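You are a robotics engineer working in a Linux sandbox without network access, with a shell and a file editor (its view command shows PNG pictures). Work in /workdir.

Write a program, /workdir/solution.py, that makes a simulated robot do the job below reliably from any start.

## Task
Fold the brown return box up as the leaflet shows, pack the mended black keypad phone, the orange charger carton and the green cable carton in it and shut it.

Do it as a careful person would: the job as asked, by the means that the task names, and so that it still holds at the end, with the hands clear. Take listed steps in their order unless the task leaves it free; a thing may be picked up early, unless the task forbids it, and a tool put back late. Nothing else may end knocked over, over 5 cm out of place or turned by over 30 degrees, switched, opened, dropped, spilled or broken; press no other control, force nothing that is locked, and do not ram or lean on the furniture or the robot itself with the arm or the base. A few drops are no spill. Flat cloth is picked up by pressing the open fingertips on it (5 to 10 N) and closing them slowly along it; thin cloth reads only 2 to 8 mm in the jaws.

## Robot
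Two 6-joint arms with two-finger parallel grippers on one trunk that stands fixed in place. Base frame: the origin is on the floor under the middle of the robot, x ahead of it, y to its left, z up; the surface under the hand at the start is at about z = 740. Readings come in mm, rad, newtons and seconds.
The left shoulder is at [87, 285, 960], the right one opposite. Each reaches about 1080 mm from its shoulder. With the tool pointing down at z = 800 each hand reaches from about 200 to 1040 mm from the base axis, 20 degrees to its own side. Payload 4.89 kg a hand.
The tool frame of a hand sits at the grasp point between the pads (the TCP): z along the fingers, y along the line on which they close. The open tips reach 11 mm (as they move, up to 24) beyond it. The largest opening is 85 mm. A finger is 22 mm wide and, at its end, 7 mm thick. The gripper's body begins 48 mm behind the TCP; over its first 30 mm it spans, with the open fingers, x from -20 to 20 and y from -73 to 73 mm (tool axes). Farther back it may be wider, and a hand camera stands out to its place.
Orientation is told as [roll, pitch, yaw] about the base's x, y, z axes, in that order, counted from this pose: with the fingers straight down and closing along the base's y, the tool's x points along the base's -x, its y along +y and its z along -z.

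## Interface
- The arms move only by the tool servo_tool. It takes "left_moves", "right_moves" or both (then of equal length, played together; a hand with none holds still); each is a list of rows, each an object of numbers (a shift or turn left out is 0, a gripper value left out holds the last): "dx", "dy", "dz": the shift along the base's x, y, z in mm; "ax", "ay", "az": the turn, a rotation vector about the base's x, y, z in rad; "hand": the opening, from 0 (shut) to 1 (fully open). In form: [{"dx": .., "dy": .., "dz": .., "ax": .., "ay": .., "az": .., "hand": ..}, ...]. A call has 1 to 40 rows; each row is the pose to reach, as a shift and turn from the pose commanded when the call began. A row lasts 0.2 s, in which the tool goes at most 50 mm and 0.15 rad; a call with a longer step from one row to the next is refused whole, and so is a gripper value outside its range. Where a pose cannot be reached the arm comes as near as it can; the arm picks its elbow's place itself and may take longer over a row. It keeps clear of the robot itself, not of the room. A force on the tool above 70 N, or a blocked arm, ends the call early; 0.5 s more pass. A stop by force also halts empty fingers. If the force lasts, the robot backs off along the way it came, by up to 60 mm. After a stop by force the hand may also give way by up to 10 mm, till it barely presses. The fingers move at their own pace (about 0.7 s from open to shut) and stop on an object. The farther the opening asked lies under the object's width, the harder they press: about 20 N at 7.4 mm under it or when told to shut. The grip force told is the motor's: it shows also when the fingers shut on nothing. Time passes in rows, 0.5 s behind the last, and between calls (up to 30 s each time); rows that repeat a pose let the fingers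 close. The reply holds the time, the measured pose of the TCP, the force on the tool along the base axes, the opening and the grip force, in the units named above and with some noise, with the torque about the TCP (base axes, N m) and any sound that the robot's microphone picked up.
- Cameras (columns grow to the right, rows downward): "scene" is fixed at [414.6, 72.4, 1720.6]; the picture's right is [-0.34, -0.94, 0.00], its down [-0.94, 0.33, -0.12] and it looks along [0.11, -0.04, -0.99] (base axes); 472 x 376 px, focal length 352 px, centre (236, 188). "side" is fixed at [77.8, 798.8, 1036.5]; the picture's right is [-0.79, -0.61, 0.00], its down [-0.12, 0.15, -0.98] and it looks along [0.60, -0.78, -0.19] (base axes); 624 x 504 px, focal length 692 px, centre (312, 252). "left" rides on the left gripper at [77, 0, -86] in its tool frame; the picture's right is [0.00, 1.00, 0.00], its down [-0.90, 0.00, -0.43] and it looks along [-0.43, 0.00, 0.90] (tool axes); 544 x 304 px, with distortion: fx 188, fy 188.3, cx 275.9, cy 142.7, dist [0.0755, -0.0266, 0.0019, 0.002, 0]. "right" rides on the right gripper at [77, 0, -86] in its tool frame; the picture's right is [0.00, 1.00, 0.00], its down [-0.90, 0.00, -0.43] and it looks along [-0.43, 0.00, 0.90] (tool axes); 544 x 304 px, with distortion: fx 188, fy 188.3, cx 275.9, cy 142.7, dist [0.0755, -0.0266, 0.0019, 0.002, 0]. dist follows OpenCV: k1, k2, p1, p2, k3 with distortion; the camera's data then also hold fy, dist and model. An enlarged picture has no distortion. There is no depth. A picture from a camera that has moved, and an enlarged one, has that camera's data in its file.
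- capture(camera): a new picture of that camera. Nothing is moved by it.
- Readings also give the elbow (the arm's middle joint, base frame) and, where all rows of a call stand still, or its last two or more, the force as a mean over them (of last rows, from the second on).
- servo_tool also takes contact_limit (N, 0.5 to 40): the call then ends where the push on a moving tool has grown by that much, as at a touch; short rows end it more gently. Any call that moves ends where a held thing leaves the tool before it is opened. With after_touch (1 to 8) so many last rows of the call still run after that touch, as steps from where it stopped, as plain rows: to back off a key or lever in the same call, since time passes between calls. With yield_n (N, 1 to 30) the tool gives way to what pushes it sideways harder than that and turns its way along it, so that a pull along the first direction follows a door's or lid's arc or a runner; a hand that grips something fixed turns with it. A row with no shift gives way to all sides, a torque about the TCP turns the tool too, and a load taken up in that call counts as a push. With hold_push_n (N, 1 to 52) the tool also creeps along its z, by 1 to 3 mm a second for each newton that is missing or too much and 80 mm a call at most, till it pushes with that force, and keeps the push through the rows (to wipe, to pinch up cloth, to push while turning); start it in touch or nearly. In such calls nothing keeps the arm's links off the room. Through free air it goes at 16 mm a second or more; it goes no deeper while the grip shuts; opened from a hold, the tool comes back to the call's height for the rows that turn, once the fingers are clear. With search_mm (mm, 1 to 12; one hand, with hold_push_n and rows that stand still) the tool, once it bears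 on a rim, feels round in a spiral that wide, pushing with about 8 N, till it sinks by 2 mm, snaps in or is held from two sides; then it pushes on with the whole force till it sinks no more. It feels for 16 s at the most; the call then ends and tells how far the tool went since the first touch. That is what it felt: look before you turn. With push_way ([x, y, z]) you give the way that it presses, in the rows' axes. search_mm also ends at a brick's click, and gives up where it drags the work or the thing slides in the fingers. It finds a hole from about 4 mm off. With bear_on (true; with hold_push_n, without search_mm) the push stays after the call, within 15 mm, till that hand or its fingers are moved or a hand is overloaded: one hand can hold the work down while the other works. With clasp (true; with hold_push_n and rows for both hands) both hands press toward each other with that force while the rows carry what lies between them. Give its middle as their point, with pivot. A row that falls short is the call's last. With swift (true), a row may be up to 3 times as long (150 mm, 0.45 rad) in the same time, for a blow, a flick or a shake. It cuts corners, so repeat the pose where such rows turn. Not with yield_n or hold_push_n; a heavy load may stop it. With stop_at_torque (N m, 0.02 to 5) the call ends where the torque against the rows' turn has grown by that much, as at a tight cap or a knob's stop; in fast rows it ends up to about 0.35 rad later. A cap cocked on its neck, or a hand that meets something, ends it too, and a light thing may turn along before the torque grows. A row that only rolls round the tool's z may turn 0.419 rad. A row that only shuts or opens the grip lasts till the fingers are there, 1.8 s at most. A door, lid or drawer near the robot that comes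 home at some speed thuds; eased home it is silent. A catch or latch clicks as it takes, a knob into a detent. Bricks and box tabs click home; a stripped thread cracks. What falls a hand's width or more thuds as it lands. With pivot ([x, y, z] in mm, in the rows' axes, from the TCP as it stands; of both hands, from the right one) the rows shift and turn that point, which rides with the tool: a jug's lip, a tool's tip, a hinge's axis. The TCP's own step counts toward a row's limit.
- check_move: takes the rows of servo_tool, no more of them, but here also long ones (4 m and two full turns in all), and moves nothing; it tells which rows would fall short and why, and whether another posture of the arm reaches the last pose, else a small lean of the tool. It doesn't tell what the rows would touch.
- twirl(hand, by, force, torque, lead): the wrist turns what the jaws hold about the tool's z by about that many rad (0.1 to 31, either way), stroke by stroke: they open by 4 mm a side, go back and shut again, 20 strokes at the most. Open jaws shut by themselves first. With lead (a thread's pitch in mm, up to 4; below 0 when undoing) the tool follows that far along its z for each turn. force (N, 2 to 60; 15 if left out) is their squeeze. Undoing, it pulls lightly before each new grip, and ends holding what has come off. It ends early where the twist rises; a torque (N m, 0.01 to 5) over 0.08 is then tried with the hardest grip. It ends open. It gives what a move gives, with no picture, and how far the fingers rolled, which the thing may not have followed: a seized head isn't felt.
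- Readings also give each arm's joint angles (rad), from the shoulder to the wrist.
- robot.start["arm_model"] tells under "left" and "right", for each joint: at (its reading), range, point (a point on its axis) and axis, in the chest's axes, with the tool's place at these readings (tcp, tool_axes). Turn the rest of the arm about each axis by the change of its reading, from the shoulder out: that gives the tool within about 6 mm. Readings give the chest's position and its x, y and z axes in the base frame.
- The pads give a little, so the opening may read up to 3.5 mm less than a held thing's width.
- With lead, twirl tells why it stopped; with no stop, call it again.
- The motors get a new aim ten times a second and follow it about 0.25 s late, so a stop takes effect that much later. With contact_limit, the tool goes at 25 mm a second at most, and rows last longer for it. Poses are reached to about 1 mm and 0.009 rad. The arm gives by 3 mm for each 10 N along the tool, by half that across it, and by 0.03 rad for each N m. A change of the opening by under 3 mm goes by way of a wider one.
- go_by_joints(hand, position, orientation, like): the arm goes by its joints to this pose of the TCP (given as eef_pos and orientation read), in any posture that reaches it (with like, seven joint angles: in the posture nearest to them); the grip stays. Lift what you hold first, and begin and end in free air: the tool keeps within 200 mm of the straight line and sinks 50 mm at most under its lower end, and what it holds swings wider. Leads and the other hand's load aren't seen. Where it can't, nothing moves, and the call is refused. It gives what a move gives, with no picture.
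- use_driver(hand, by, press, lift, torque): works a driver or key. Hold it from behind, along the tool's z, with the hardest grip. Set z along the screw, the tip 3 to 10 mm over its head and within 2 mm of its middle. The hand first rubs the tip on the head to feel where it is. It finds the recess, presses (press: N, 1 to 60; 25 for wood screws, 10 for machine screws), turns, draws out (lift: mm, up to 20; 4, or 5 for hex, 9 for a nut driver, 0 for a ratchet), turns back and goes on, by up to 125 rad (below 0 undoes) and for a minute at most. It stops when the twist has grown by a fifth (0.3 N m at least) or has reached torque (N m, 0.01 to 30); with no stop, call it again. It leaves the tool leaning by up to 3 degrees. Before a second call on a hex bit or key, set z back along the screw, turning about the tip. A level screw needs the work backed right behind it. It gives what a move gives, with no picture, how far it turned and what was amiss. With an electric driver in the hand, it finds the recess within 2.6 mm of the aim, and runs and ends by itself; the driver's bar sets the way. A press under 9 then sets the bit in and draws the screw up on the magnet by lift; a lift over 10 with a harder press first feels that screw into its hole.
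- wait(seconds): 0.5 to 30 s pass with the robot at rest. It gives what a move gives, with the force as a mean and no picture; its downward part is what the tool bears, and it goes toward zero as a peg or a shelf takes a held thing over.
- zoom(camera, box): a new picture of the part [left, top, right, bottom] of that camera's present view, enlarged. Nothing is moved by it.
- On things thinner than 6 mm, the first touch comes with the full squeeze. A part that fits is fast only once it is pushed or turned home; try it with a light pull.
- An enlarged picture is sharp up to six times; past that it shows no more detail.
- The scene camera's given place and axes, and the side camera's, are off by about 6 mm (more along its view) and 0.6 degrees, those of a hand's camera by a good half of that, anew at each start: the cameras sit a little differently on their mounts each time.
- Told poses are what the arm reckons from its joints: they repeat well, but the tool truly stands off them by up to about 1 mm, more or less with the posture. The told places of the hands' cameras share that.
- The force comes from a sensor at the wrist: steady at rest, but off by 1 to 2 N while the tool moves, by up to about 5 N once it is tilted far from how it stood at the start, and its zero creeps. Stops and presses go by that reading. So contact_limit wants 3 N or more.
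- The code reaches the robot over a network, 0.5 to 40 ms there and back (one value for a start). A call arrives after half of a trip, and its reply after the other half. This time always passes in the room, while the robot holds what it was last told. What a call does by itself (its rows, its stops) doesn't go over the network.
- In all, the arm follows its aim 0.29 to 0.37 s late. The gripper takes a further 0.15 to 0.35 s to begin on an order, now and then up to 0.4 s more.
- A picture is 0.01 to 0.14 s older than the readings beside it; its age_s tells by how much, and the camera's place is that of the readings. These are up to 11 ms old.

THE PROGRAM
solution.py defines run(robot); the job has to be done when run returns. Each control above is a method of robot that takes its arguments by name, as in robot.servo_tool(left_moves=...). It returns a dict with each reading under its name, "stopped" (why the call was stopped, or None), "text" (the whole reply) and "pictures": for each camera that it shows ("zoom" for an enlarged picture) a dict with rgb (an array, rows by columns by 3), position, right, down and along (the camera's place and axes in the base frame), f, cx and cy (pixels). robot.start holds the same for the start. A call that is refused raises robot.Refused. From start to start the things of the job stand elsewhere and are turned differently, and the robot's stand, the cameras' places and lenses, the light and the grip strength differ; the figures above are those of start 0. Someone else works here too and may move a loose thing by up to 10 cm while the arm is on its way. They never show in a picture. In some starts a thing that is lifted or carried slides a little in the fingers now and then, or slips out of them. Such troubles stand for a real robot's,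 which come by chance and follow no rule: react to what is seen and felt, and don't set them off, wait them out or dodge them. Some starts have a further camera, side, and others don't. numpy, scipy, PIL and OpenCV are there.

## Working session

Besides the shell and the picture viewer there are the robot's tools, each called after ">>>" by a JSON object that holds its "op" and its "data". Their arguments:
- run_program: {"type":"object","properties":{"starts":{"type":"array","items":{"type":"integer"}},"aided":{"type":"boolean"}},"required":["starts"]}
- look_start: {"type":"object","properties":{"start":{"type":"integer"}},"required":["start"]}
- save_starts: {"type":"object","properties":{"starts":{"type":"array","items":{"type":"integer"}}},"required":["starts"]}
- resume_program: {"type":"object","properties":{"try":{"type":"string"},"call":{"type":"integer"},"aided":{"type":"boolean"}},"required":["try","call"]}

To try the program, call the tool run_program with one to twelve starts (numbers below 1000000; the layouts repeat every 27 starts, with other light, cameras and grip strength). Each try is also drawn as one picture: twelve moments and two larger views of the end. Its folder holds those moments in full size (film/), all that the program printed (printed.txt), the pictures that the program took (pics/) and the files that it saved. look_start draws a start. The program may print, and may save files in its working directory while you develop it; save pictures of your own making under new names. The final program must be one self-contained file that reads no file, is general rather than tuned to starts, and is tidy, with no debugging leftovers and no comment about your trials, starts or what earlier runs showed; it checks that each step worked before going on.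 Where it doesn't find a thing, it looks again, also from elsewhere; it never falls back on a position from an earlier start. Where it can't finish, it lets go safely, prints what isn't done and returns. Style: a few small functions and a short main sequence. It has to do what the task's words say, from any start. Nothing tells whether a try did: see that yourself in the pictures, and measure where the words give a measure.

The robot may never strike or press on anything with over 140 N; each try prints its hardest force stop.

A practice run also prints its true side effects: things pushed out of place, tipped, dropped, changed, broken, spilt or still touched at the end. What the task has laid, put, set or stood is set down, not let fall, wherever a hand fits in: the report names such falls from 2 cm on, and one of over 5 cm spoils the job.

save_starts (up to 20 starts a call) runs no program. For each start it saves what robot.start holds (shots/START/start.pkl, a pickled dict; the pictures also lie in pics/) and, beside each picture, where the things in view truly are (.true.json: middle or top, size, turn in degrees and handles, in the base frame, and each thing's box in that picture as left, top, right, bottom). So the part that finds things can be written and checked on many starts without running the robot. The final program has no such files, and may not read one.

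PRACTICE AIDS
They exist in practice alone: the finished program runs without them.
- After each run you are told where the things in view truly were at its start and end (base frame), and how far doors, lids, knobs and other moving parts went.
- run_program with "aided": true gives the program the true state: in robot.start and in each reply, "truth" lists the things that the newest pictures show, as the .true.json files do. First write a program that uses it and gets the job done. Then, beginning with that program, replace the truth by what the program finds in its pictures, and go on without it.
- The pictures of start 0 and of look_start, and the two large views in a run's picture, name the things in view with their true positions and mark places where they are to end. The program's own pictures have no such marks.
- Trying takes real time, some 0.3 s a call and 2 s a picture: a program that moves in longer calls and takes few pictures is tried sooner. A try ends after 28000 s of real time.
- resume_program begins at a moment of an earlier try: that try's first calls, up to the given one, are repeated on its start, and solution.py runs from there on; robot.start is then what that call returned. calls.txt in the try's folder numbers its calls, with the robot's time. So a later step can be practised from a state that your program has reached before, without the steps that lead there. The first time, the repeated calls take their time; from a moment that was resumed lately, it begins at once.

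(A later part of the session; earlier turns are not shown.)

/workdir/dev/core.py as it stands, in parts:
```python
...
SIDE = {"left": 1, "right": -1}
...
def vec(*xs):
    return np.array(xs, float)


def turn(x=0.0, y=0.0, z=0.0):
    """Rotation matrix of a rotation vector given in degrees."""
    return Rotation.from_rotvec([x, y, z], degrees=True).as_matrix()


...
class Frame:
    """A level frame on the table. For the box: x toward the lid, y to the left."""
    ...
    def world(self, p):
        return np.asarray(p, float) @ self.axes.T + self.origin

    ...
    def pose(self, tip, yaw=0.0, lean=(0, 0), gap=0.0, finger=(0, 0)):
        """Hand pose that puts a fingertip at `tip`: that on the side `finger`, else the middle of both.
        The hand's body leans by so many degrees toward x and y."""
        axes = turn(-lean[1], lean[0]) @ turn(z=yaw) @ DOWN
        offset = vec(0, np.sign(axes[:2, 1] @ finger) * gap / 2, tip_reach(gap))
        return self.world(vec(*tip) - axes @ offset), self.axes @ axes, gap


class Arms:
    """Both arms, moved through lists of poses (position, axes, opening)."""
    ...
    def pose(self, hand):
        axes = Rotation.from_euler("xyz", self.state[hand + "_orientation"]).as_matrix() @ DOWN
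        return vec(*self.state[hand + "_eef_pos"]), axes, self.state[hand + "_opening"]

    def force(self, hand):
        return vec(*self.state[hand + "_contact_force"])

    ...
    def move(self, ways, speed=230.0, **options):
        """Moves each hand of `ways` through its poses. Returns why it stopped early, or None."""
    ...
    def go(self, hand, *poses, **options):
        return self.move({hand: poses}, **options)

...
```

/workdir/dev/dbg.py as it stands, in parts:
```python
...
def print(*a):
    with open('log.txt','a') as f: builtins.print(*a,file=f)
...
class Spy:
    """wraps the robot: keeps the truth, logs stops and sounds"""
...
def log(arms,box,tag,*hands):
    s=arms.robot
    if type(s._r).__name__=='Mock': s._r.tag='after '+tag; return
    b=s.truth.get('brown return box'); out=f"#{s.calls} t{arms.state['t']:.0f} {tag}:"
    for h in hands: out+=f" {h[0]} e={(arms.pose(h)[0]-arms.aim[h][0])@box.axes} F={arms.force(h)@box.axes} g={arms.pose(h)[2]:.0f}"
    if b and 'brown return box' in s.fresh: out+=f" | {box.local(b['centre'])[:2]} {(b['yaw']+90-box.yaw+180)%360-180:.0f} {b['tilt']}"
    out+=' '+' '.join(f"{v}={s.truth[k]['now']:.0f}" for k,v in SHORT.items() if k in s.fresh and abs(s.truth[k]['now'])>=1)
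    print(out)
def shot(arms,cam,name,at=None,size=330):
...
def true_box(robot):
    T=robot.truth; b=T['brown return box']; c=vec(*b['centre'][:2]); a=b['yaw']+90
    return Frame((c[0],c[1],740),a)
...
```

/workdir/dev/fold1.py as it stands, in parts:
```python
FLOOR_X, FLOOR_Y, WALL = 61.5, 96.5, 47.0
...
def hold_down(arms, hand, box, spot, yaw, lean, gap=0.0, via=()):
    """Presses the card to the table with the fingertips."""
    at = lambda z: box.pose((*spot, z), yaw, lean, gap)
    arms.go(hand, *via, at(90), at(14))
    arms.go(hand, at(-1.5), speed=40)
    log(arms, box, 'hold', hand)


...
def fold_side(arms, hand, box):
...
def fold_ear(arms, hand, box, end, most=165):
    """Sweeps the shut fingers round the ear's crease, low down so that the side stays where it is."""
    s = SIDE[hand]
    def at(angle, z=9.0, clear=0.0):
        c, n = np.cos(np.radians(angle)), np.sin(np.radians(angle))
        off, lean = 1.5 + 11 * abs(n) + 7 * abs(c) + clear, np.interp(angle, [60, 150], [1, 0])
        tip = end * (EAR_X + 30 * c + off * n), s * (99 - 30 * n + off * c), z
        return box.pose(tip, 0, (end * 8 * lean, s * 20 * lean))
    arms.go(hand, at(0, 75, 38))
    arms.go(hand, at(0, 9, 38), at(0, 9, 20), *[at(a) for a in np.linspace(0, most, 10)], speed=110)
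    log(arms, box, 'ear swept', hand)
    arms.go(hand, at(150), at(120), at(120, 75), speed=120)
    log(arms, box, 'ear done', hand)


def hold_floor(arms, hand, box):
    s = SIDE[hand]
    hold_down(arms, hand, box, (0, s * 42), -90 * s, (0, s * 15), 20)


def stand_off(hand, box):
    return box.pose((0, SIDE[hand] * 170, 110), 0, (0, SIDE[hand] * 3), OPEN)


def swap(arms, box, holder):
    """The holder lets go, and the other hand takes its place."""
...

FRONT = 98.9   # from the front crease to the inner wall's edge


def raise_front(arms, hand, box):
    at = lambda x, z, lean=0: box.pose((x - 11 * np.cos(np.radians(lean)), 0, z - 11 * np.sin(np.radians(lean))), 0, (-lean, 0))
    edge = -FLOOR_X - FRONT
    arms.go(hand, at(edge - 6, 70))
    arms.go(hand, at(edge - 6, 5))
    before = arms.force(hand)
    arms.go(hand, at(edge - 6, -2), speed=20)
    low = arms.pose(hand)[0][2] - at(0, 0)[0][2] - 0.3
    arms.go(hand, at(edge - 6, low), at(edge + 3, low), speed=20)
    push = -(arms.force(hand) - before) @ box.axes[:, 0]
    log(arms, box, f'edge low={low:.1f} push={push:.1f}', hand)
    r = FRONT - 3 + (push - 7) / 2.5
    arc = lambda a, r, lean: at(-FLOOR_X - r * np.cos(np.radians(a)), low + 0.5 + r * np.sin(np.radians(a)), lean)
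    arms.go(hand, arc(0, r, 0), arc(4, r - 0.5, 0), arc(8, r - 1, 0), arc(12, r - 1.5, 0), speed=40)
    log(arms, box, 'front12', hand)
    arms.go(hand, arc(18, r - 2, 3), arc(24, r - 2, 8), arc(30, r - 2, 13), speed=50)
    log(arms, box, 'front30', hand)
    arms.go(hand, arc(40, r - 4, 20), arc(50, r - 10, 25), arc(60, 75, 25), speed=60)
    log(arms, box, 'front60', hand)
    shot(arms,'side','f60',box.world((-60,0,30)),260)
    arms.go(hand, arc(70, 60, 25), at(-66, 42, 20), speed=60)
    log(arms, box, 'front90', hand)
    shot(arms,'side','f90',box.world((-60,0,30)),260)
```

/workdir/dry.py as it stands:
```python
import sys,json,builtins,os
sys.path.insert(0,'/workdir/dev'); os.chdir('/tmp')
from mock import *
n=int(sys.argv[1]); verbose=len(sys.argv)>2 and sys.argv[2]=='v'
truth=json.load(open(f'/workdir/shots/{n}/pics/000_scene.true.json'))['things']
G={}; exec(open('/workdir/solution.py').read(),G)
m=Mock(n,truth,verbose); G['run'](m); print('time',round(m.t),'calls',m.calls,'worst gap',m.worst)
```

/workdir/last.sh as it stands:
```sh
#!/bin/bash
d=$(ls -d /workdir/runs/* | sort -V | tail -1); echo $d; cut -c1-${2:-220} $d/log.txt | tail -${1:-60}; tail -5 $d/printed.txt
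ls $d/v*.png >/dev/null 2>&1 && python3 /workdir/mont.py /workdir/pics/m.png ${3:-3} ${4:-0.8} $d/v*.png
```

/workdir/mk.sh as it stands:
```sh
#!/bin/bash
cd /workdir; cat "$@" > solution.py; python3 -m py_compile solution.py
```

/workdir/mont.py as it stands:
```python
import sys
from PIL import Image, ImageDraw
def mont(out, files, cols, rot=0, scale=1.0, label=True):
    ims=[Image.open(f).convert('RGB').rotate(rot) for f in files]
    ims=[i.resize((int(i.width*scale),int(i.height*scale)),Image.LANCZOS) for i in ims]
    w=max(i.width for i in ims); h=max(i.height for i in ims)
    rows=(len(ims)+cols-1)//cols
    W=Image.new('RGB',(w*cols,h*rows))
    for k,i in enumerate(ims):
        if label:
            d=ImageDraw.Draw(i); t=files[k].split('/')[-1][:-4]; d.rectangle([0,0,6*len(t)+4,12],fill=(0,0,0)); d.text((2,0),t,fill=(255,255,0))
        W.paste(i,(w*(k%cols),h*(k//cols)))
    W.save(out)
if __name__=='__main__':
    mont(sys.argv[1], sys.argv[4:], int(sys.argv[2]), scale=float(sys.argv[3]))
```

View /workdir/pics/m.png

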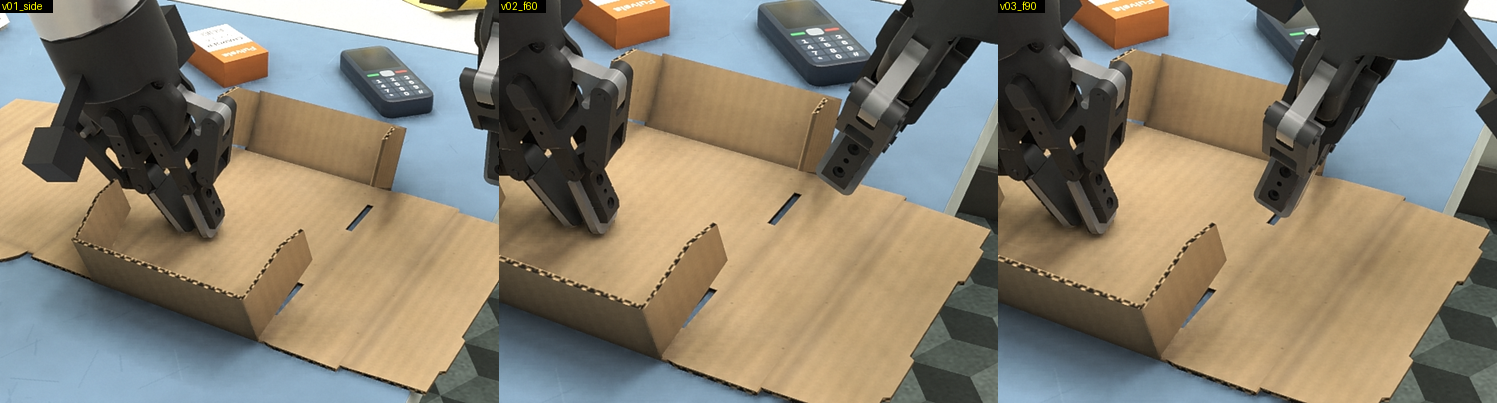

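```bash
cd /workdir; cat rect.py; cat geo.py | head -40; python3 -c "
from PIL import Image
for n in range(3): print(Image.open(f'pics/all{n}.png').size)"
```

```text
import json,numpy as np,cv2
from scipy.optimize import least_squares
d='runs/004_start0/pics/'
import glob
fs=sorted(glob.glob(d+'*zoom.png'))[:4]
a=np.radians(-53.7); c=np.array([541,148.])
S=4
us=np.arange(-160,160,1/S); vs=np.arange(280,-180,-1/S)
U,V=np.meshgrid(us,vs)
def rect(f,a,c):
    cam=json.load(open(f[:-4]+'.json')); im=cv2.imread(f)
    P=np.stack([c[0]+np.cos(a)*U-np.sin(a)*V,c[1]+np.sin(a)*U+np.cos(a)*V,743+0*U],-1)-np.array(cam['position'])
    z=P@np.array(cam['along'])
    x=cam['cx']+cam['f']*(P@np.array(cam['right']))/z-0.5; y=cam['cy']+cam['f']*(P@np.array(cam['down']))/z-0.5
    return cv2.remap(im,x.astype('f4'),y.astype('f4'),cv2.INTER_CUBIC), (x>1)&(y>1)&(x<im.shape[1]-2)&(y<im.shape[0]-2)
def full(a,c):
    A=0;W=0
    for f in fs:
        r,m=rect(f,a,c); A=A+r*m[...,None].astype(float); W=W+m
    r,m=rect('runs/003_start0/pics/002_zoom.png',a,c); A=A+r*m[...,None]*0.01; W=W+m*0.01
    return (A/np.maximum(W,1e-3)[...,None]).astype('u1')
# symmetrise
def mask(im): return cv2.GaussianBlur(((im[...,2].astype(int)-im[...,0])>10).astype('f4'),(0,0),2)
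from scipy.optimize import minimize
def cost(p):
    m=mask(full(a+p[0]/100,c+p[1]*np.array([np.cos(a),np.sin(a)])))[120:-60,50:-50]
    return np.abs(m-m[:,::-1]).mean()
r=minimize(cost,[0,0],method='Nelder-Mead',options=dict(initial_simplex=[[0,0],[1,0],[0,3]],maxfev=40))
print(r.x,r.fun)
p=r.x; c=c+p[1]*np.array([np.cos(a),np.sin(a)]); a=a+p[0]/100
im=full(a,c)
m=(mask(im)>0.5).astype('u1')
cs,h=cv2.findContours(m,cv2.RETR_CCOMP,cv2.CHAIN_APPROX_NONE)
for k in cs:
    if cv2.contourArea(k)>500:
        ap=cv2.approxPolyDP(k,2.5,True)[:,0]
        print([(round(float(us[x]),1),round(float(vs[y]),1)) for x,y in ap])
g=cv2.cvtColor(im,cv2.COLOR_BGR2GRAY).astype(float)
prof=cv2.GaussianBlur(g[:,(160-25)*S:(160+25)*S].mean(1)[:,None],(0,0),4)[:,0]
from scipy.signal import find_peaks
print('v creases',vs[find_peaks(-prof,prominence=3)[0]])
prof=cv2.GaussianBlur(g[(280-40)*S:(280+40)*S].mean(0)[:,None],(0,0),4)[:,0]
print('u creases',us[find_peaks(-prof,prominence=3)[0]])
cv2.imwrite('pics/rect.png',cv2.resize(im,None,fx=0.6,fy=0.6,interpolation=cv2.INTER_AREA))
import json,glob,numpy as np,collections
acc=collections.defaultdict(list)
for s in range(27):
    g={}
    for f in glob.glob(f'shots/{s}/pics/*.true.json'):
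        for x in json.load(open(f))['things']: g[x['name']]=x
    b=g['brown return box']; 
    # refine yaw from far parts
    a=np.radians(b['yaw']); c=np.array(b['centre'][:2])
    for n in ('brown return box lid flap','brown return box lid'):
        if n in g:
            d=np.array(g[n]['centre'][:2])-c; a=np.arctan2(d[1],d[0])-np.pi/2; break
    R=np.array([[np.cos(a),np.sin(a)],[-np.sin(a),np.cos(a)]])
    for n,x in g.items():
        if n.startswith('brown return box '):
            for k in ('centre','pivot','top'):
                if k in x: acc[n,k].append(list(R@(np.array(x[k][:2])-c))+[x[k][2]])
            if 'handles' in x: acc[n,'h'].append(list(R@(np.array(x['handles'][0][:2])-c))+[0])
            if 'now' in x: acc[n,'now'].append([x['now']]+x['shut_open'])
    print(s,b['centre'],b['yaw'],[ (n,x.get('centre'),x.get('yaw'),x.get('size')) for n,x in g.items() if 'leaflet' in n])
for k in sorted(acc): print(k,len(acc[k]),np.round(np.mean(acc[k],0),1),np.round(np.std(acc[k],0),1))
(1416, 1128)
(1416, 1128)
(1416, 1128)
```

View /workdir/pics/rect.png

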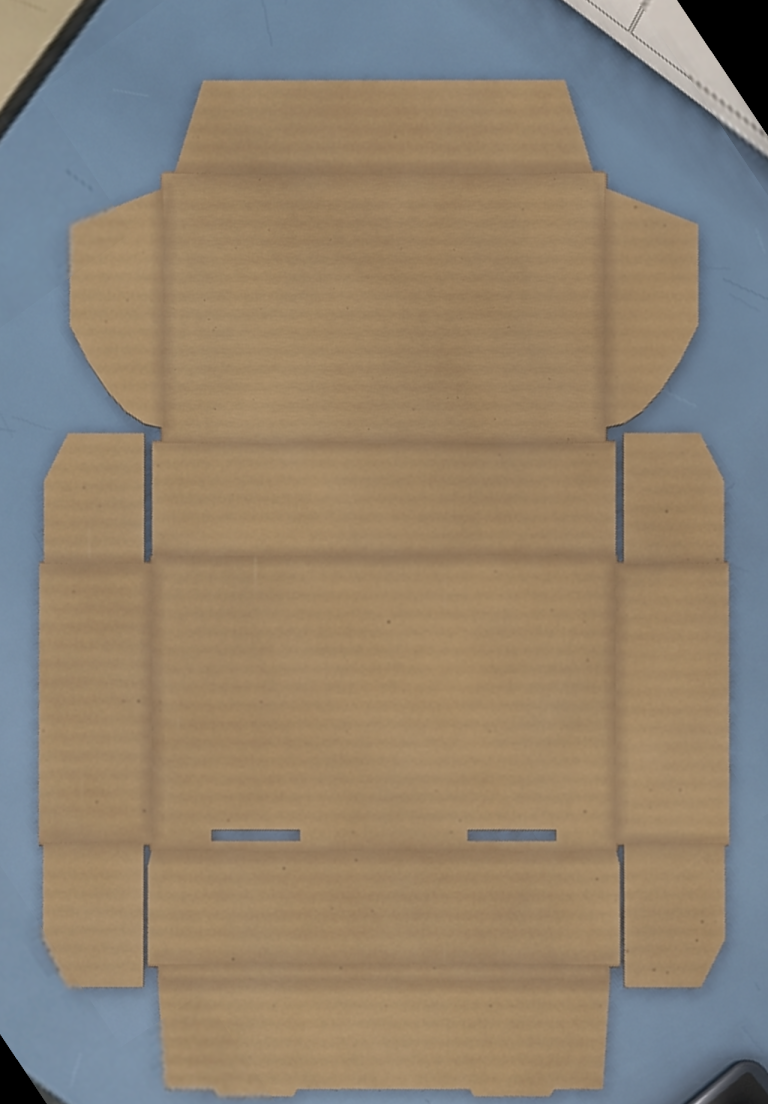

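```bash
cd /workdir; cat > dev/ov.py <<'EOF'
import json,pickle,numpy as np,cv2,glob
S=0.27
xs=np.arange(1050,100,-1/S); ys=np.arange(560,-460,-1/S)
Y,X=np.meshgrid(ys,xs)
out=[]
for n in range(27):
    c=pickle.load(open(f'shots/{n}/start.pkl','rb'))['pictures']['scene']
    P=np.stack([X,Y,740+0*X],-1)-np.array(c['position']); z=P@np.array(c['along'])
    u=c['cx']+c['f']*(P@np.array(c['right']))/z-.5; v=c['cy']+c['f']*(P@np.array(c['down']))/z-.5
    im=cv2.remap(c['rgb'],u.astype('f4'),v.astype('f4'),cv2.INTER_LINEAR)
    cv2.putText(im,str(n),(3,16),0,0.6,(255,0,0),2); out.append(im)
out.append(out[0]*0)
cv2.imwrite('pics/m.png',np.vstack([np.hstack(out[i:i+7]) for i in range(0,28,7)])[...,::-1])
EOF
python3 dev/ov.py
```

```text
(no output)
```

View /workdir/pics/m.png

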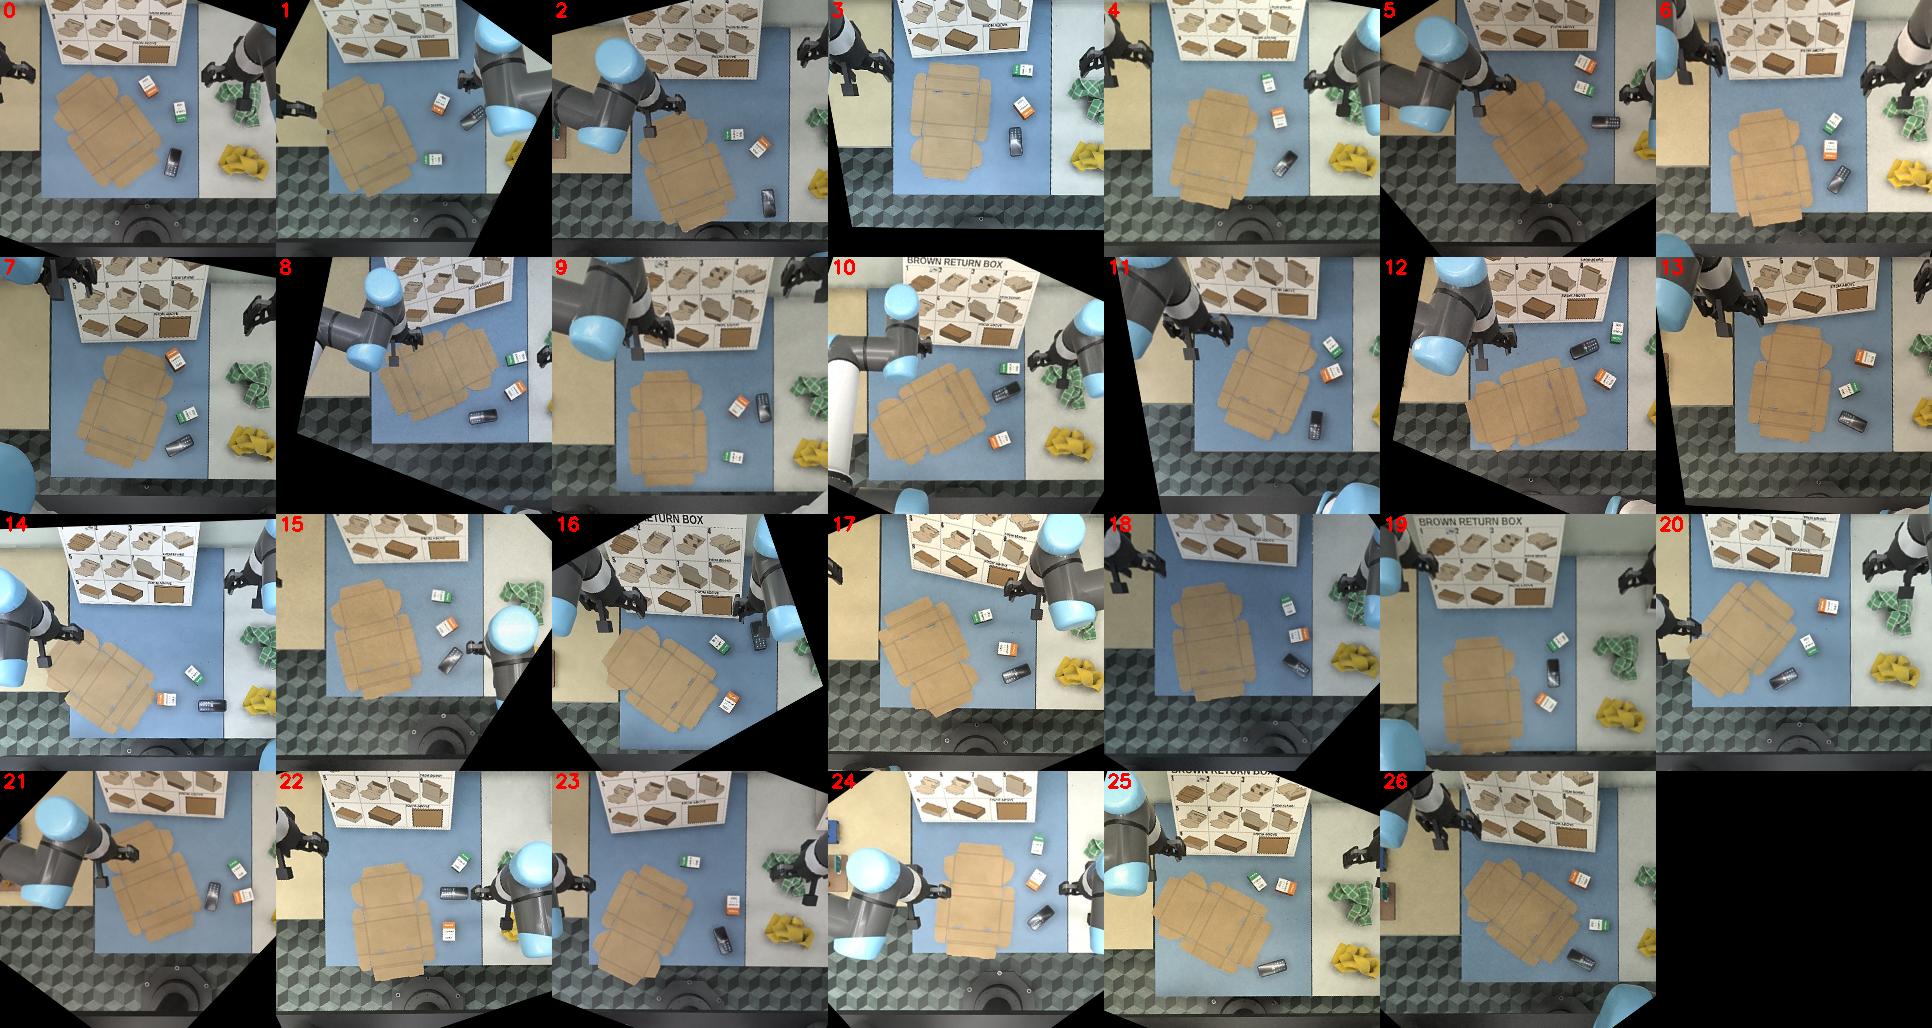

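```bash
cd /workdir; python3 - <<'EOF'
s=open('dev/fold1.py').read()
s=s.replace("arms.go(hand, at(150), at(120), at(120, 75), speed=120)","arms.go(hand, at(140), at(115), at(90), at(70), at(70), at(70, 40), at(70, 90), speed=200)")
s=s.replace("arms.go(hand, at(0, 75, 38))","arms.go(hand, at(0, 90, 38))")
i=s.index('FRONT = 98.9')
s=s[:i]+'''FRONT = 98.9   # from the front crease to the inner wall's edge


def drag(arms, frames):
    """Slides the flat blank through the frames, with a fingertip of each hand pressed on it."""
    half = (frames[0].yaw + frames[-1].yaw) / 2
    def at(hand, frame, z):
        s = SIDE[hand]
        tip = frame.world(vec(48, 0, z) + turn(z=-half) @ vec(0, 80 * s, 0))
        return Frame(tip, 0).pose((0, 0, 0), 0, (0, 8 * s))
    arms.move({h: [at(h, frames[0], 90)] for h in SIDE})
    arms.move({h: [at(h, frames[0], 14)] for h in SIDE})
    arms.move({h: [at(h, frames[0], 0.5)] for h in SIDE}, speed=50)
    log(arms, frames[0], 'drag down', 'left', 'right')
    arms.move({h: [at(h, f, 0.5) for f in frames[1:]] for h in SIDE}, speed=200)
    log(arms, frames[-1], 'dragged', 'left', 'right')
    arms.move({h: [at(h, frames[-1], 15), at(h, frames[-1], 90)] for h in SIDE})
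    log(arms, frames[-1], 'drag up', 'left', 'right')


def between(a, b):
    """Frames from a to b in small steps, turning about the blank's middle."""
    p, q = a.world((48, 0, 0)), b.world((48, 0, 0))
    n = int(max(np.linalg.norm(q - p) / 15, abs(b.yaw - a.yaw) / 6)) + 1
    yaws = np.linspace(a.yaw, b.yaw, n + 1)
    return [Frame(c - turn(z=yaw) @ vec(48, 0, 0), yaw) for c, yaw in zip(np.linspace(p, q, n + 1), yaws)]


def raise_front(arms, hand, box):
    gap, yaw = 40.0, -90 * SIDE[hand]
    def at(x, z, lean=0):
        return box.pose((x - 7 * np.cos(np.radians(lean)), 0, z - 7 * np.sin(np.radians(lean))), yaw, (-lean, 0), gap, (1, 0))
    edge = -FLOOR_X - FRONT
    arms.go(hand, at(edge - 6, 90))
    arms.go(hand, at(edge - 6, 5))
    before = arms.force(hand)
    arms.go(hand, at(edge - 6, -2), speed=20)
    low = arms.pose(hand)[0][2] - at(0, 0)[0][2] - 0.3
    arms.go(hand, at(edge - 6, low), at(edge + 3, low), speed=20)
    push = -(arms.force(hand) - before) @ box.axes[:, 0]
    log(arms, box, f'edge low={low:.1f} push={push:.1f}', hand)
    r = FRONT - 3 + (push - 7) / 2.5
    arc = lambda a, r, lean: at(-FLOOR_X - r * np.cos(np.radians(a)), low + 0.5 + r * np.sin(np.radians(a)), lean)
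    arms.go(hand, arc(0, r, 0), arc(4, r - 0.5, 0), arc(8, r - 1, 0), arc(12, r - 1.5, 0), speed=40)
    log(arms, box, 'front12', hand)
    arms.go(hand, arc(18, r - 2, 3), arc(24, r - 2, 8), arc(30, r - 2, 13), speed=50)
    log(arms, box, 'front30', hand)
    arms.go(hand, arc(40, r - 4, 20), arc(50, r - 10, 25), arc(60, 75, 25), speed=60)
    log(arms, box, 'front60', hand)
    shot(arms,'side','f60',box.world((-60,0,30)),260)
    arms.go(hand, arc(70, 60, 25), at(-65, 42, 20), speed=60)
    log(arms, box, 'front90', hand)
    shot(arms,'side','f90',box.world((-60,0,30)),260)
    arms.go(hand, at(-66, 75, 20), at(-48, 78, 20), at(-35, 70, 10), speed=60)
    log(arms, box, 'over45', hand)
    shot(arms,'side','o45',box.world((-60,0,30)),260)
    arms.go(hand, at(-25, 60, 0), at(-23, 48, 0), speed=60)
    log(arms, box, 'over90', hand)
    shot(arms,'side','o90',box.world((-60,0,30)),260)
    arms.go(hand, at(-23, 30, 0), at(-28, 12, 0), speed=40)
    log(arms, box, 'over150', hand)
    shot(arms,'side','o150',box.world((-60,0,30)),260)
    arms.go(hand, box.pose((-58, 0, 12), yaw, (0, 0), 26), speed=40)
    arms.go(hand, box.pose((-58, 0, 12), yaw, (0, 0), 0), speed=40)
    log(arms, box, 'pinched', hand)
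    arms.go(hand, box.pose((-58, 0, 12), yaw, (0, 0), 26), speed=40)
    log(arms, box, 'opened', hand)
    shot(arms,'side','done',box.world((-60,0,30)),260)
'''
open('dev/fold1.py','w').write(s)
EOF
cat > dev/m1.py <<'EOF'
def run(robot):
    robot=Spy(robot); arms=Arms(robot); box=true_box(robot)
    goal=Frame((556,68,740),0)
    drag(arms,between(box,goal))
    shot(arms,'right',None); box=true_box(robot) if robot.calls and 'Mock' not in str(robot._r) else goal
    arms.move({'right':[stand_off('right',box)],'left':[box.pose((0,70,100),-90,(0,15),20)]})
    hold_floor(arms,'left',box)
    shot(arms,'right',None)
    fold_side(arms,'right',box)
    swap(arms,box,'left')
    shot(arms,'left',None)
    fold_side(arms,'left',box)
    for end in (1,-1): fold_ear(arms,'left',box,end)
    swap(arms,box,'right')
    shot(arms,'right',None)
    for end in (1,-1): fold_ear(arms,'right',box,end)
    raise_front(arms,'right',box)
    print('real',time.time()-robot.t0)
EOF
./mk.sh dev/core.py dev/dbg.py dev/fold1.py dev/m1.py; python3 dry.py 24
```

```text
 47 t= 89.5 after front90          r  n= 7 gap=   7 low=  61 lim=0.84 w2=[1.31, 1.68] HANDS
 48 t= 90.8 after over45           r  n= 4 gap=  -1 low=  78 lim=0.84 w2=[1.31, 1.57] HANDS
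 49 t= 92.5 after over90           r  n= 6 gap=  -3 low=  42 lim=0.84 w2=[1.31, 1.57] HANDS
 50 t= 93.2 after over150          r  n= 1 gap=   4 low=  42 lim=0.84 w2=[1.31, 1.57] HANDS
 51 t= 93.9 after over150          r  n= 1 gap=   4 low=  41 lim=0.84 w2=[1.31, 1.57] HANDS
 52 t= 94.6 after pinched          r  n= 1 gap=   4 low=  42 lim=0.84 w2=[1.31, 1.57] HANDS
time 95 calls 52 worst gap (np.float64(-2.7918017802622757), 'after over90')
```

```bash
cd /workdir; python3 - <<'EOF'
s=open('dev/fold1.py').read()
s=s.replace("(0, s * 42), -90 * s, (0, s * 15), 20)","(0, s * 42), -90 * s, (0, s * 20), 20)")
s=s.replace("lean)), 0, z - 7","lean)), 15 * SIDE[hand], z - 7").replace("box.pose((-58, 0, 12)","box.pose((-58, 15 * SIDE[hand], 12)")
s=s.replace("arms.go(hand, at(-1.5), speed=40)","arms.go(hand, at(0), speed=40)")
open('dev/fold1.py','w').write(s)
EOF
./mk.sh dev/core.py dev/dbg.py dev/fold1.py dev/m1.py; python3 dry.py 24
```

```text
time 95 calls 52 worst gap (np.float64(14.726597490902897), 'after over90')
```

>>> {"op": "run_program", "data": {"starts": [24], "aided": true}}

```text
start 24: the program ran to its end; ended at 109 s after 64 calls; force stops 1, the hardest at 70 N; side effects: return box is still touched; picture: runs/016_start24/film.png
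truly, at the start (base frame, mm): brown return box middle [524.0, 34.0, 741.0], turned -95.0 degrees; mended black keypad phone middle [507.0, -213.0, 748.0], turned -139.0 degrees; brown return box inside top [525.0, 34.0, 743.0], turned -95.0 degrees; orange charger carton middle [645.0, -195.0, 752.0], turned 56.0 degrees; green cable carton middle [777.0, -201.0, 749.0], turned -100.0 degrees; brown return box left side middle [535.0, 153.0, 741.0], turned to 0.0 degrees (shut 90.0, open 0.0); brown return box left back ear middle [619.0, 145.0, 741.0], turned to 0.0 degrees (shut 90.0, open 0.0); brown return box back wall middle [609.0, 26.0, 741.0], turned to -0.0 degrees (shut 90.0, open 0.0); brown return box left front ear middle [448.0, 161.0, 741.0], turned to -0.0 degrees (shut 90.0, open 0.0); yellow polishing cloth middle [503.0, -472.0, 760.0], its own corners [[578.0, -421.0, 741.0], [560.0, -513.0, 743.0], [438.0, -547.0, 741.0], [525.0, -409.0, 750.0]], 24% lying open; brown return box front wall middle [439.0, 41.0, 741.0], turned to -0.0 degrees (shut 90.0, open 0.0); brown return box left lid wing middle [701.0, 127.0, 741.0], turned to 0.0 degrees (shut 90.0, open 0.0); brown return box wall top middle [412.0, 44.0, 741.0], turned to -0.0 degrees (shut 90.0, open 0.0); brown return box lid middle [688.0, 19.0, 741.0], turned to -0.0 degrees (shut 90.0, open 0.0); brown return box inner wall middle [386.0, 46.0, 741.0], turned to -0.0 degrees (shut 90.0, open 0.0); green bench cloth middle [724.0, -476.0, 765.0], its own corners [[644.0, -461.0, 755.0], [642.0, -536.0, 745.0], [688.0, -518.0, 767.0], [749.0, -366.0, 741.0]], 22% lying open
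truly, at the end (base frame, mm): brown return box middle [538.0, 46.0, 741.0], turned -95.0 degrees; mended black keypad phone middle [507.0, -213.0, 748.0], turned -139.0 degrees; brown return box inside top [540.0, 45.0, 743.0], turned -95.0 degrees; orange charger carton middle [645.0, -195.0, 752.0], turned 56.0 degrees; green cable carton middle [777.0, -201.0, 749.0], turned -100.0 degrees; brown return box front wall middle [453.0, 52.0, 741.0], turned to 0.0 degrees (shut 90.0, open 0.0); brown return box left side middle [547.0, 151.0, 763.0], turned to 68.1 degrees (shut 90.0, open 0.0); brown return box wall top middle [427.0, 54.0, 742.0], turned to 0.6 degrees (shut 90.0, open 0.0); brown return box right front ear middle [471.0, -28.0, 774.0], turned to 84.0 degrees (shut 90.0, open 0.0); brown return box left front ear middle [483.0, 129.0, 774.0], turned to 83.0 degrees (shut 90.0, open 0.0); brown return box left back ear middle [606.0, 121.0, 773.0], turned to 83.5 degrees (shut 90.0, open 0.0); brown return box inner wall middle [400.0, 57.0, 742.0], turned to 0.8 degrees (shut 90.0, open 0.0); brown return box back wall middle [623.0, 39.0, 741.0], turned to 0.1 degrees (shut 90.0, open 0.0); brown return box right side middle [530.0, -60.0, 763.0], turned to 67.1 degrees (shut 90.0, open 0.0); brown return box right back ear middle [593.0, -40.0, 773.0], turned to 84.3 degrees (shut 90.0, open 0.0); brown return box lid middle [703.0, 33.0, 742.0], turned to -0.1 degrees (shut 90.0, open 0.0)
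truly, parts that move: brown return box left side turns from 90 (shut) to 0 (open) degrees: 0 at the start, 0 to 132.6 on the way, 68.1 at the end; brown return box left back ear turns from 90 (shut) to 0 (open) degrees: 0 at the start, 0 to 164.7 on the way, 83.5 at the end; brown return box back wall turns from 90 (shut) to 0 (open) degrees: -0 at the start, -0 to 0.1 on the way, 0.1 at the end; brown return box left front ear turns from 90 (shut) to 0 (open) degrees: -0 at the start, -0 to 163.8 on the way, 83 at the end; brown return box front wall turns from 90 (shut) to 0 (open) degrees: -0 at the start, -0 to 7.5 on the way, 0 at the end; brown return box left lid wing turns from 90 (shut) to 0 (open) degrees: 0 at the start, 0 to 0.2 on the way, 0.2 at the end; brown return box wall top turns from 90 (shut) to 0 (open) degrees: -0 at the start, -0 to 3.9 on the way, 0.6 at the end; brown return box lid turns from 90 (shut) to 0 (open) degrees: -0 at the start, -0.1 to -0 on the way, -0.1 at the end
```

```bash
cd /workdir; ./last.sh
```

```text
/workdir/runs/016_start24
#3 t4 drag down: l e=[ 0.5 -0.1  2.3] F=[-1.6  0.7  4.6] g=0 r e=[-0.  -0.1  2.5] F=[-1.3 -0.4  6.9] g=0 | [0. 0.] 0 0 
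   STOP stopped in row 4 (left hand): the force on the tool passed its limit at 70 N (the readings are from after the stop); the commanded pose is now the measured one
#4 t6 dragged: l e=[0. 0. 0.] F=[-1.1  0.   0.9] g=0 r e=[0. 0. 0.] F=[-0.1  0.9  1.7] g=0 | [-21. -23.] -5 0 LS=1 LBE=1
#5 t7 drag up: l e=[0.3 0.3 0.4] F=[-0.2  0.9 -1. ] g=0 r e=[ 0.1 -0.3  0.1] F=[ 0.2  0.5 -0.5] g=0 | [-21. -23.] -5 0 LS=1 LBE=1
#9 t12 hold: l e=[0.2 0.3 6.2] F=[-4.9  0.6 15.8] g=20 | [0. 0.] 0 0 LS=1 LBE=1
#12 t15 touch: r e=[ 0.6 -0.6  1.9] F=[1.1 0.2 4.2] g=85 | [0. 0.] 0 0 LS=1 LBE=1
#13 t16 edge low=-0.4 push=6.3: r e=[ 0.3 -2.6  0.3] F=[ 0.5 -6.2  0.3] g=85 | [0. 0.] 0 0 LS=1 LBE=1
#14 t19 side80: r e=[-0.1 -0.9  1.3] F=[-1.  -0.7  2.3] g=86 | [0.9 1.1] 0 0 LS=1 RS=79 LBE=1
#15 t21 side135: r e=[-0.  -0.5  1.2] F=[ 0.9 -0.1  2.5] g=85 | [0.9 1.1] 0 0 LS=1 RS=132 LBE=1
#17 t28 side done: r e=[ 0.4  0.3 -0.4] F=[-0.2  1.1  0.5] g=85 | [0.9 1.1] 0 0 LS=1 RS=75 LBE=1
#20 t35 hold: r e=[ 0.2 -0.2  6.2] F=[-3.5 -0.8 16.9] g=20 | [0.9 1.1] 0 0 LS=1 RS=75 LBE=1
#23 t37 touch: l e=[-0.3  0.9  1.7] F=[-1.5  0.2  4.2] g=85 | [0.9 1.1] 0 0 LS=1 RS=75 LBE=1
#24 t39 edge low=-0.6 push=9.2: l e=[0.1 3.1 0.2] F=[1.1 8.7 1.7] g=85 | [0.9 1.1] 0 0 LS=1 RS=75 LBE=1
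#25 t42 side80: l e=[0.4 1.3 0.8] F=[-1.7  5.   0.3] g=85 | [1.  0.1] 0 0 LS=79 RS=75 LBE=1
#26 t44 side135: l e=[0.2 1.1 0.8] F=[-1.   3.5 -0.5] g=85 | [1.  0.1] 0 0 LS=132 RS=75
#28 t50 side done: l e=[0.2 0.4 0. ] F=[-1.   0.1 -2. ] g=85 | [1.  0.1] 0 0 LS=76 RS=75
#30 t55 ear swept: l e=[-0.4 -0.4 -0.2] F=[ 0.7 -0.6 -0.7] g=0 | [1.  0.1] 0 0 LS=69 RS=75 LBE=165
#31 t58 ear done: l e=[-0.2  0.4  0.2] F=[-0.2  0.8 -0.9] g=0 | [1.  0.1] 0 0 LS=68 RS=75 LBE=84
#33 t63 ear swept: l e=[-0.2  0.2 -0.3] F=[-1.3 -0.4 -0.3] g=0 | [1.9 1.2] 0 0 LS=68 RS=75 LFE=164 LBE=84
#34 t65 ear done: l e=[-0.2  0.1  0.4] F=[-1.8  0.1 -2.3] g=0 | [1.9 1.2] 0 0 LS=68 RS=75 LFE=83 LBE=84
#37 t71 hold: l e=[ 0.7 -0.2  6.2] F=[-4.3  0.6 15.6] g=20 | [2.  0.2] 0 0 LS=68 RS=75 LFE=83 LBE=84
#40 t76 ear swept: r e=[-0.4 -0.   0. ] F=[0.8 0.6 0.4] g=0 | [1.  0.1] 0 0 LS=68 RS=68 LFE=83 LBE=84 RBE=166
#41 t78 ear done: r e=[-0.2 -1.1  0.6] F=[-0.   1.5  0.1] g=0 | [2.  0.2] 0 0 LS=68 RS=68 LFE=83 LBE=84 RBE=84
#43 t84 ear swept: r e=[ 1.  -0.2  0. ] F=[-0.1  0.5  0. ] g=0 | [2.9 1.3] 0 0 LS=68 RS=67 LFE=83 RFE=165 LBE=84 RBE=84
#44 t86 ear done: r e=[ 0.8 -0.1  0.1] F=[-1.2  0.6  0.8] g=0 | [2.9 1.3] 0 0 LS=68 RS=67 LFE=83 RFE=84 LBE=84 RBE=84
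#48 t93 edge low=-2.1 push=1.8: r e=[ 0.3 -0.3  0.1] F=[-1.2 -1.3  0.1] g=40 | [2.9 1.3] 0 0 LS=68 RS=67 LFE=83 RFE=84 LBE=84 RBE=84
#49 t94 front12: r e=[0.5 0.1 0.1] F=[-1.8  0.6 -0.5] g=40 | [2.9 1.3] 0 0 LS=68 RS=67 LFE=83 RFE=84 LBE=84 RBE=84 FW=8 WT=4 IW=3
#50 t96 front30: r e=[ 0.6 -0.5  0. ] F=[-0.8 -0.2  0.4] g=40 | [2.9 1.3] 0 0 LS=68 RS=67 LFE=83 RFE=84 LBE=84 RBE=84
#51 t97 front60: r e=[0.5 0.3 0.4] F=[-2.2 -0.4  0.7] g=40 | [2.9 1.3] 0 0 LS=68 RS=67 LFE=83 RFE=84 LBE=84 RBE=84
#53 t99 front90: r e=[ 1.  -0.2  0.8] F=[-1.7 -0.3  0.5] g=40 | [2.9 1.3] 0 0 LS=68 RS=67 LFE=83 RFE=84 LBE=84 RBE=84
#55 t101 over45: r e=[ 0.4 -0.   0.6] F=[-0.5 -0.2  0.5] g=40 | [2.9 1.3] 0 0 LS=68 RS=67 LFE=83 RFE=84 LBE=84 RBE=84
#57 t103 over90: r e=[ 0.4 -0.3  0.7] F=[0.7 0.1 0.3] g=40 | [2.9 1.3] 0 0 LS=68 RS=67 LFE=83 RFE=84 LBE=84 RBE=84
#59 t105 over150: r e=[ 0.5 -0.1  0.3] F=[ 0.4 -0.1  0.6] g=40 | [2.9 1.3] 0 0 LS=68 RS=67 LFE=83 RFE=84 LBE=84 RBE=84
#62 t108 pinched: r e=[0.4 0.1 0. ] F=[0.1 0.  0.1] g=0 | [2.9 1.3] 0 0 LS=68 RS=67 LFE=83 RFE=84 LBE=84 RBE=84
#63 t109 opened: r e=[0.2 0.1 0.7] F=[0.1 0.1 0. ] g=26 | [2.9 1.3] 0 0 LS=68 RS=67 LFE=83 RFE=84 LBE=84 RBE=84
real 142.37401723861694
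```

```bash
cd /workdir; cat > dev/m2.py <<'EOF'
def run(robot):
    robot=Spy(robot); arms=Arms(robot); box=true_box(robot)
    frames=between(box,Frame((556,68,740),0))
    half = (frames[0].yaw + frames[-1].yaw) / 2
    def at(hand, frame, z):
        s = SIDE[hand]
        tip = frame.world(vec(48, 0, z) + turn(z=-half) @ vec(0, 80 * s, 0))
        return Frame(tip, 0).pose((0, 0, 0), 0, (0, 8 * s))
    arms.move({h: [at(h, frames[0], 90)] for h in SIDE})
    arms.move({h: [at(h, frames[0], 14)] for h in SIDE})
    arms.move({h: [at(h, frames[0], 0.5)] for h in SIDE}, speed=50)
    log(arms, frames[0], 'drag down', 'left', 'right')
    shot(arms,'side','down',box.world((0,0,30)),400)
    for f in frames[1:]:
        arms.move({h: [at(h, f, 0.5)] for h in SIDE}, speed=30)
        log(arms, f, 'dragged', 'left', 'right')
        print(arms.state['left_wrist_torque'],arms.state['right_wrist_torque'])
    shot(arms,'side','end',box.world((0,0,30)),400)
EOF
./mk.sh dev/core.py dev/dbg.py dev/fold1.py dev/m2.py
```

```text
(no output)
```

>>> {"op": "run_program", "data": {"starts": [24], "aided": true}}

```text
start 24: the program ran to its end; ended at 10 s after 9 calls; force stops 0; side effects: return box is still touched; return box back is still touched; picture: runs/017_start24/film.png
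truly, at the start (base frame, mm): brown return box middle [524.0, 34.0, 741.0], turned -95.0 degrees; mended black keypad phone middle [507.0, -213.0, 748.0], turned -139.0 degrees; brown return box inside top [525.0, 34.0, 743.0], turned -95.0 degrees; orange charger carton middle [645.0, -195.0, 752.0], turned 56.0 degrees; green cable carton middle [777.0, -201.0, 749.0], turned -100.0 degrees; brown return box left side middle [535.0, 153.0, 741.0], turned to 0.0 degrees (shut 90.0, open 0.0); brown return box left back ear middle [619.0, 145.0, 741.0], turned to 0.0 degrees (shut 90.0, open 0.0); brown return box back wall middle [609.0, 26.0, 741.0], turned to -0.0 degrees (shut 90.0, open 0.0); brown return box left front ear middle [448.0, 161.0, 741.0], turned to -0.0 degrees (shut 90.0, open 0.0); yellow polishing cloth middle [503.0, -472.0, 760.0], its own corners [[578.0, -421.0, 741.0], [560.0, -513.0, 743.0], [438.0, -547.0, 741.0], [525.0, -409.0, 750.0]], 24% lying open; brown return box front wall middle [439.0, 41.0, 741.0], turned to -0.0 degrees (shut 90.0, open 0.0); brown return box left lid wing middle [701.0, 127.0, 741.0], turned to 0.0 degrees (shut 90.0, open 0.0); brown return box wall top middle [412.0, 44.0, 741.0], turned to -0.0 degrees (shut 90.0, open 0.0); brown return box lid middle [688.0, 19.0, 741.0], turned to -0.0 degrees (shut 90.0, open 0.0); brown return box inner wall middle [386.0, 46.0, 741.0], turned to -0.0 degrees (shut 90.0, open 0.0); green bench cloth middle [724.0, -476.0, 765.0], its own corners [[644.0, -461.0, 755.0], [642.0, -536.0, 745.0], [688.0, -518.0, 767.0], [749.0, -366.0, 741.0]], 22% lying open
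truly, at the end (base frame, mm): brown return box middle [551.0, 60.0, 741.0], turned -92.0 degrees; mended black keypad phone middle [507.0, -213.0, 748.0], turned -139.0 degrees; brown return box inside top [553.0, 60.0, 743.0], turned -92.0 degrees; orange charger carton middle [645.0, -195.0, 752.0], turned 56.0 degrees; green cable carton middle [777.0, -201.0, 749.0], turned -100.0 degrees; brown return box left back ear middle [640.0, 177.0, 742.0], turned to 0.5 degrees (shut 90.0, open 0.0); brown return box right back ear middle [631.0, -63.0, 742.0], turned to 0.2 degrees (shut 90.0, open 0.0); brown return box left side middle [556.0, 180.0, 742.0], turned to 0.9 degrees (shut 90.0, open 0.0); brown return box right side middle [547.0, -60.0, 742.0], turned to 0.2 degrees (shut 90.0, open 0.0); brown return box back wall middle [636.0, 57.0, 741.0], turned to 0.1 degrees (shut 90.0, open 0.0); brown return box right lid wing middle [715.0, -55.0, 742.0], turned to 0.0 degrees (shut 90.0, open 0.0); brown return box left lid wing middle [723.0, 163.0, 742.0], turned to 0.1 degrees (shut 90.0, open 0.0); brown return box lid middle [716.0, 54.0, 742.0], turned to -0.0 degrees (shut 90.0, open 0.0); brown return box left front ear middle [468.0, 183.0, 742.0], turned to -0.0 degrees (shut 90.0, open 0.0); brown return box right front ear middle [459.0, -57.0, 742.0], turned to -0.0 degrees (shut 90.0, open 0.0); brown return box front wall middle [466.0, 63.0, 742.0], turned to 0.0 degrees (shut 90.0, open 0.0)
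truly, parts that move: brown return box left side turns from 90 (shut) to 0 (open) degrees: 0 at the start, 0 to 0.9 on the way, 0.9 at the end; brown return box left back ear turns from 90 (shut) to 0 (open) degrees: 0 at the start, 0 to 0.5 on the way, 0.5 at the end; brown return box back wall turns from 90 (shut) to 0 (open) degrees: -0 at the start, -0 to 0.1 on the way, 0.1 at the end; brown return box left front ear turns from 90 (shut) to 0 (open) degrees: -0 at the start, -0 to -0 on the way, -0 at the end; brown return box front wall turns from 90 (shut) to 0 (open) degrees: -0 at the start, -0 to -0 on the way, 0 at the end; brown return box left lid wing turns from 90 (shut) to 0 (open) degrees: 0 at the start, 0 to 0.1 on the way, 0.1 at the end; brown return box wall top turns from 90 (shut) to 0 (open) degrees: -0 at the start, -0 to -0 on the way, -0 at the end; brown return box lid turns from 90 (shut) to 0 (open) degrees: -0 at the start, -0 to -0 on the way, -0 at the end
```

```bash
cd /workdir; ./last.sh
```

```text
/workdir/runs/017_start24
#3 t4 drag down: l e=[ 0.5 -0.1  2.3] F=[-1.6  0.7  4.6] g=0 r e=[-0.  -0.1  2.5] F=[-1.3 -0.4  6.9] g=0 | [0. 0.] 0 0 
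#5 t6 dragged: l e=[0.4 0.2 2.1] F=[-2.  -0.7  5.9] g=0 r e=[-0.3 -0.9  2.5] F=[-2.1 -3.   6.7] g=0 | [-0.8 -2.6] -0 0 
[0.0, -0.13, 0.05] [-0.12, 0.06, -0.02]
#6 t7 dragged: l e=[0.4 0.1 2.4] F=[-1.   0.2  5.7] g=0 r e=[-0.2 -1.1  2.5] F=[-3.3 -3.8  8.3] g=0 | [-2.8 -4.1] -2 0 
[-0.03, -0.04, 0.04] [-0.06, 0.09, -0.01]
#7 t8 dragged: l e=[-0.  -0.2  2.3] F=[-1.6 -0.3  5.1] g=0 r e=[-1.  -1.4  2.5] F=[-2.2 -3.6  8.6] g=0 | [-3.8 -6.6] -2 0 
[-0.03, -0.17, 0.07] [-0.13, 0.13, 0.02]
#8 t10 dragged: l e=[0.3 0.1 2.4] F=[-1.3 -0.6  5. ] g=0 r e=[ 0.1 -1.2  2.6] F=[-2.1 -3.4  7.3] g=0 | [-5. -8.] -2 0 
[0.01, -0.06, 0.06] [-0.15, 0.05, 0.0]
```

```bash
cd /workdir; cat > dev/m2.py <<'EOF'
def run(robot):
    robot=Spy(robot); arms=Arms(robot); box=true_box(robot); h='right'
    arms.go(h,box.pose((0,0,80)))
    shot(arms,h,None)
    for gap,yaw,lean,z,speed in ((0,0,(0,0),0,60),(85,0,(0,0),0,60),(0,0,(0,0),-4,60),(20,90,(0,-20),0,60),(0,0,(0,-8),0.5,60),(85,0,(0,0),0,200)):
        box=true_box(robot); print('==',gap,yaw,lean,z,speed)
        arms.go(h,box.pose((0,0,20),yaw,lean,gap)); arms.go(h,box.pose((0,0,z),yaw,lean,gap),speed=60)
        for d in ((30,0),(30,30),(0,0)):
            f=Frame(box.world((*d,0)),box.yaw)
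            arms.go(h,f.pose((0,0,z),yaw,lean,gap),speed=speed); log(arms,f,str(d),h)
        if gap==85:
            for a in (20,0):
                f=Frame(box.origin,box.yaw+a)
                arms.go(h,*[Frame(box.origin,box.yaw+b).pose((0,0,z),yaw,lean,gap) for b in np.linspace(20-a,a,6 if speed<100 else 4)],speed=speed); log(arms,f,f'turn{a}',h)
        arms.go(h,box.pose((0,0,20),yaw,lean,gap))
EOF
./mk.sh dev/core.py dev/dbg.py dev/fold1.py dev/m2.py
```

```text
(no output)
```

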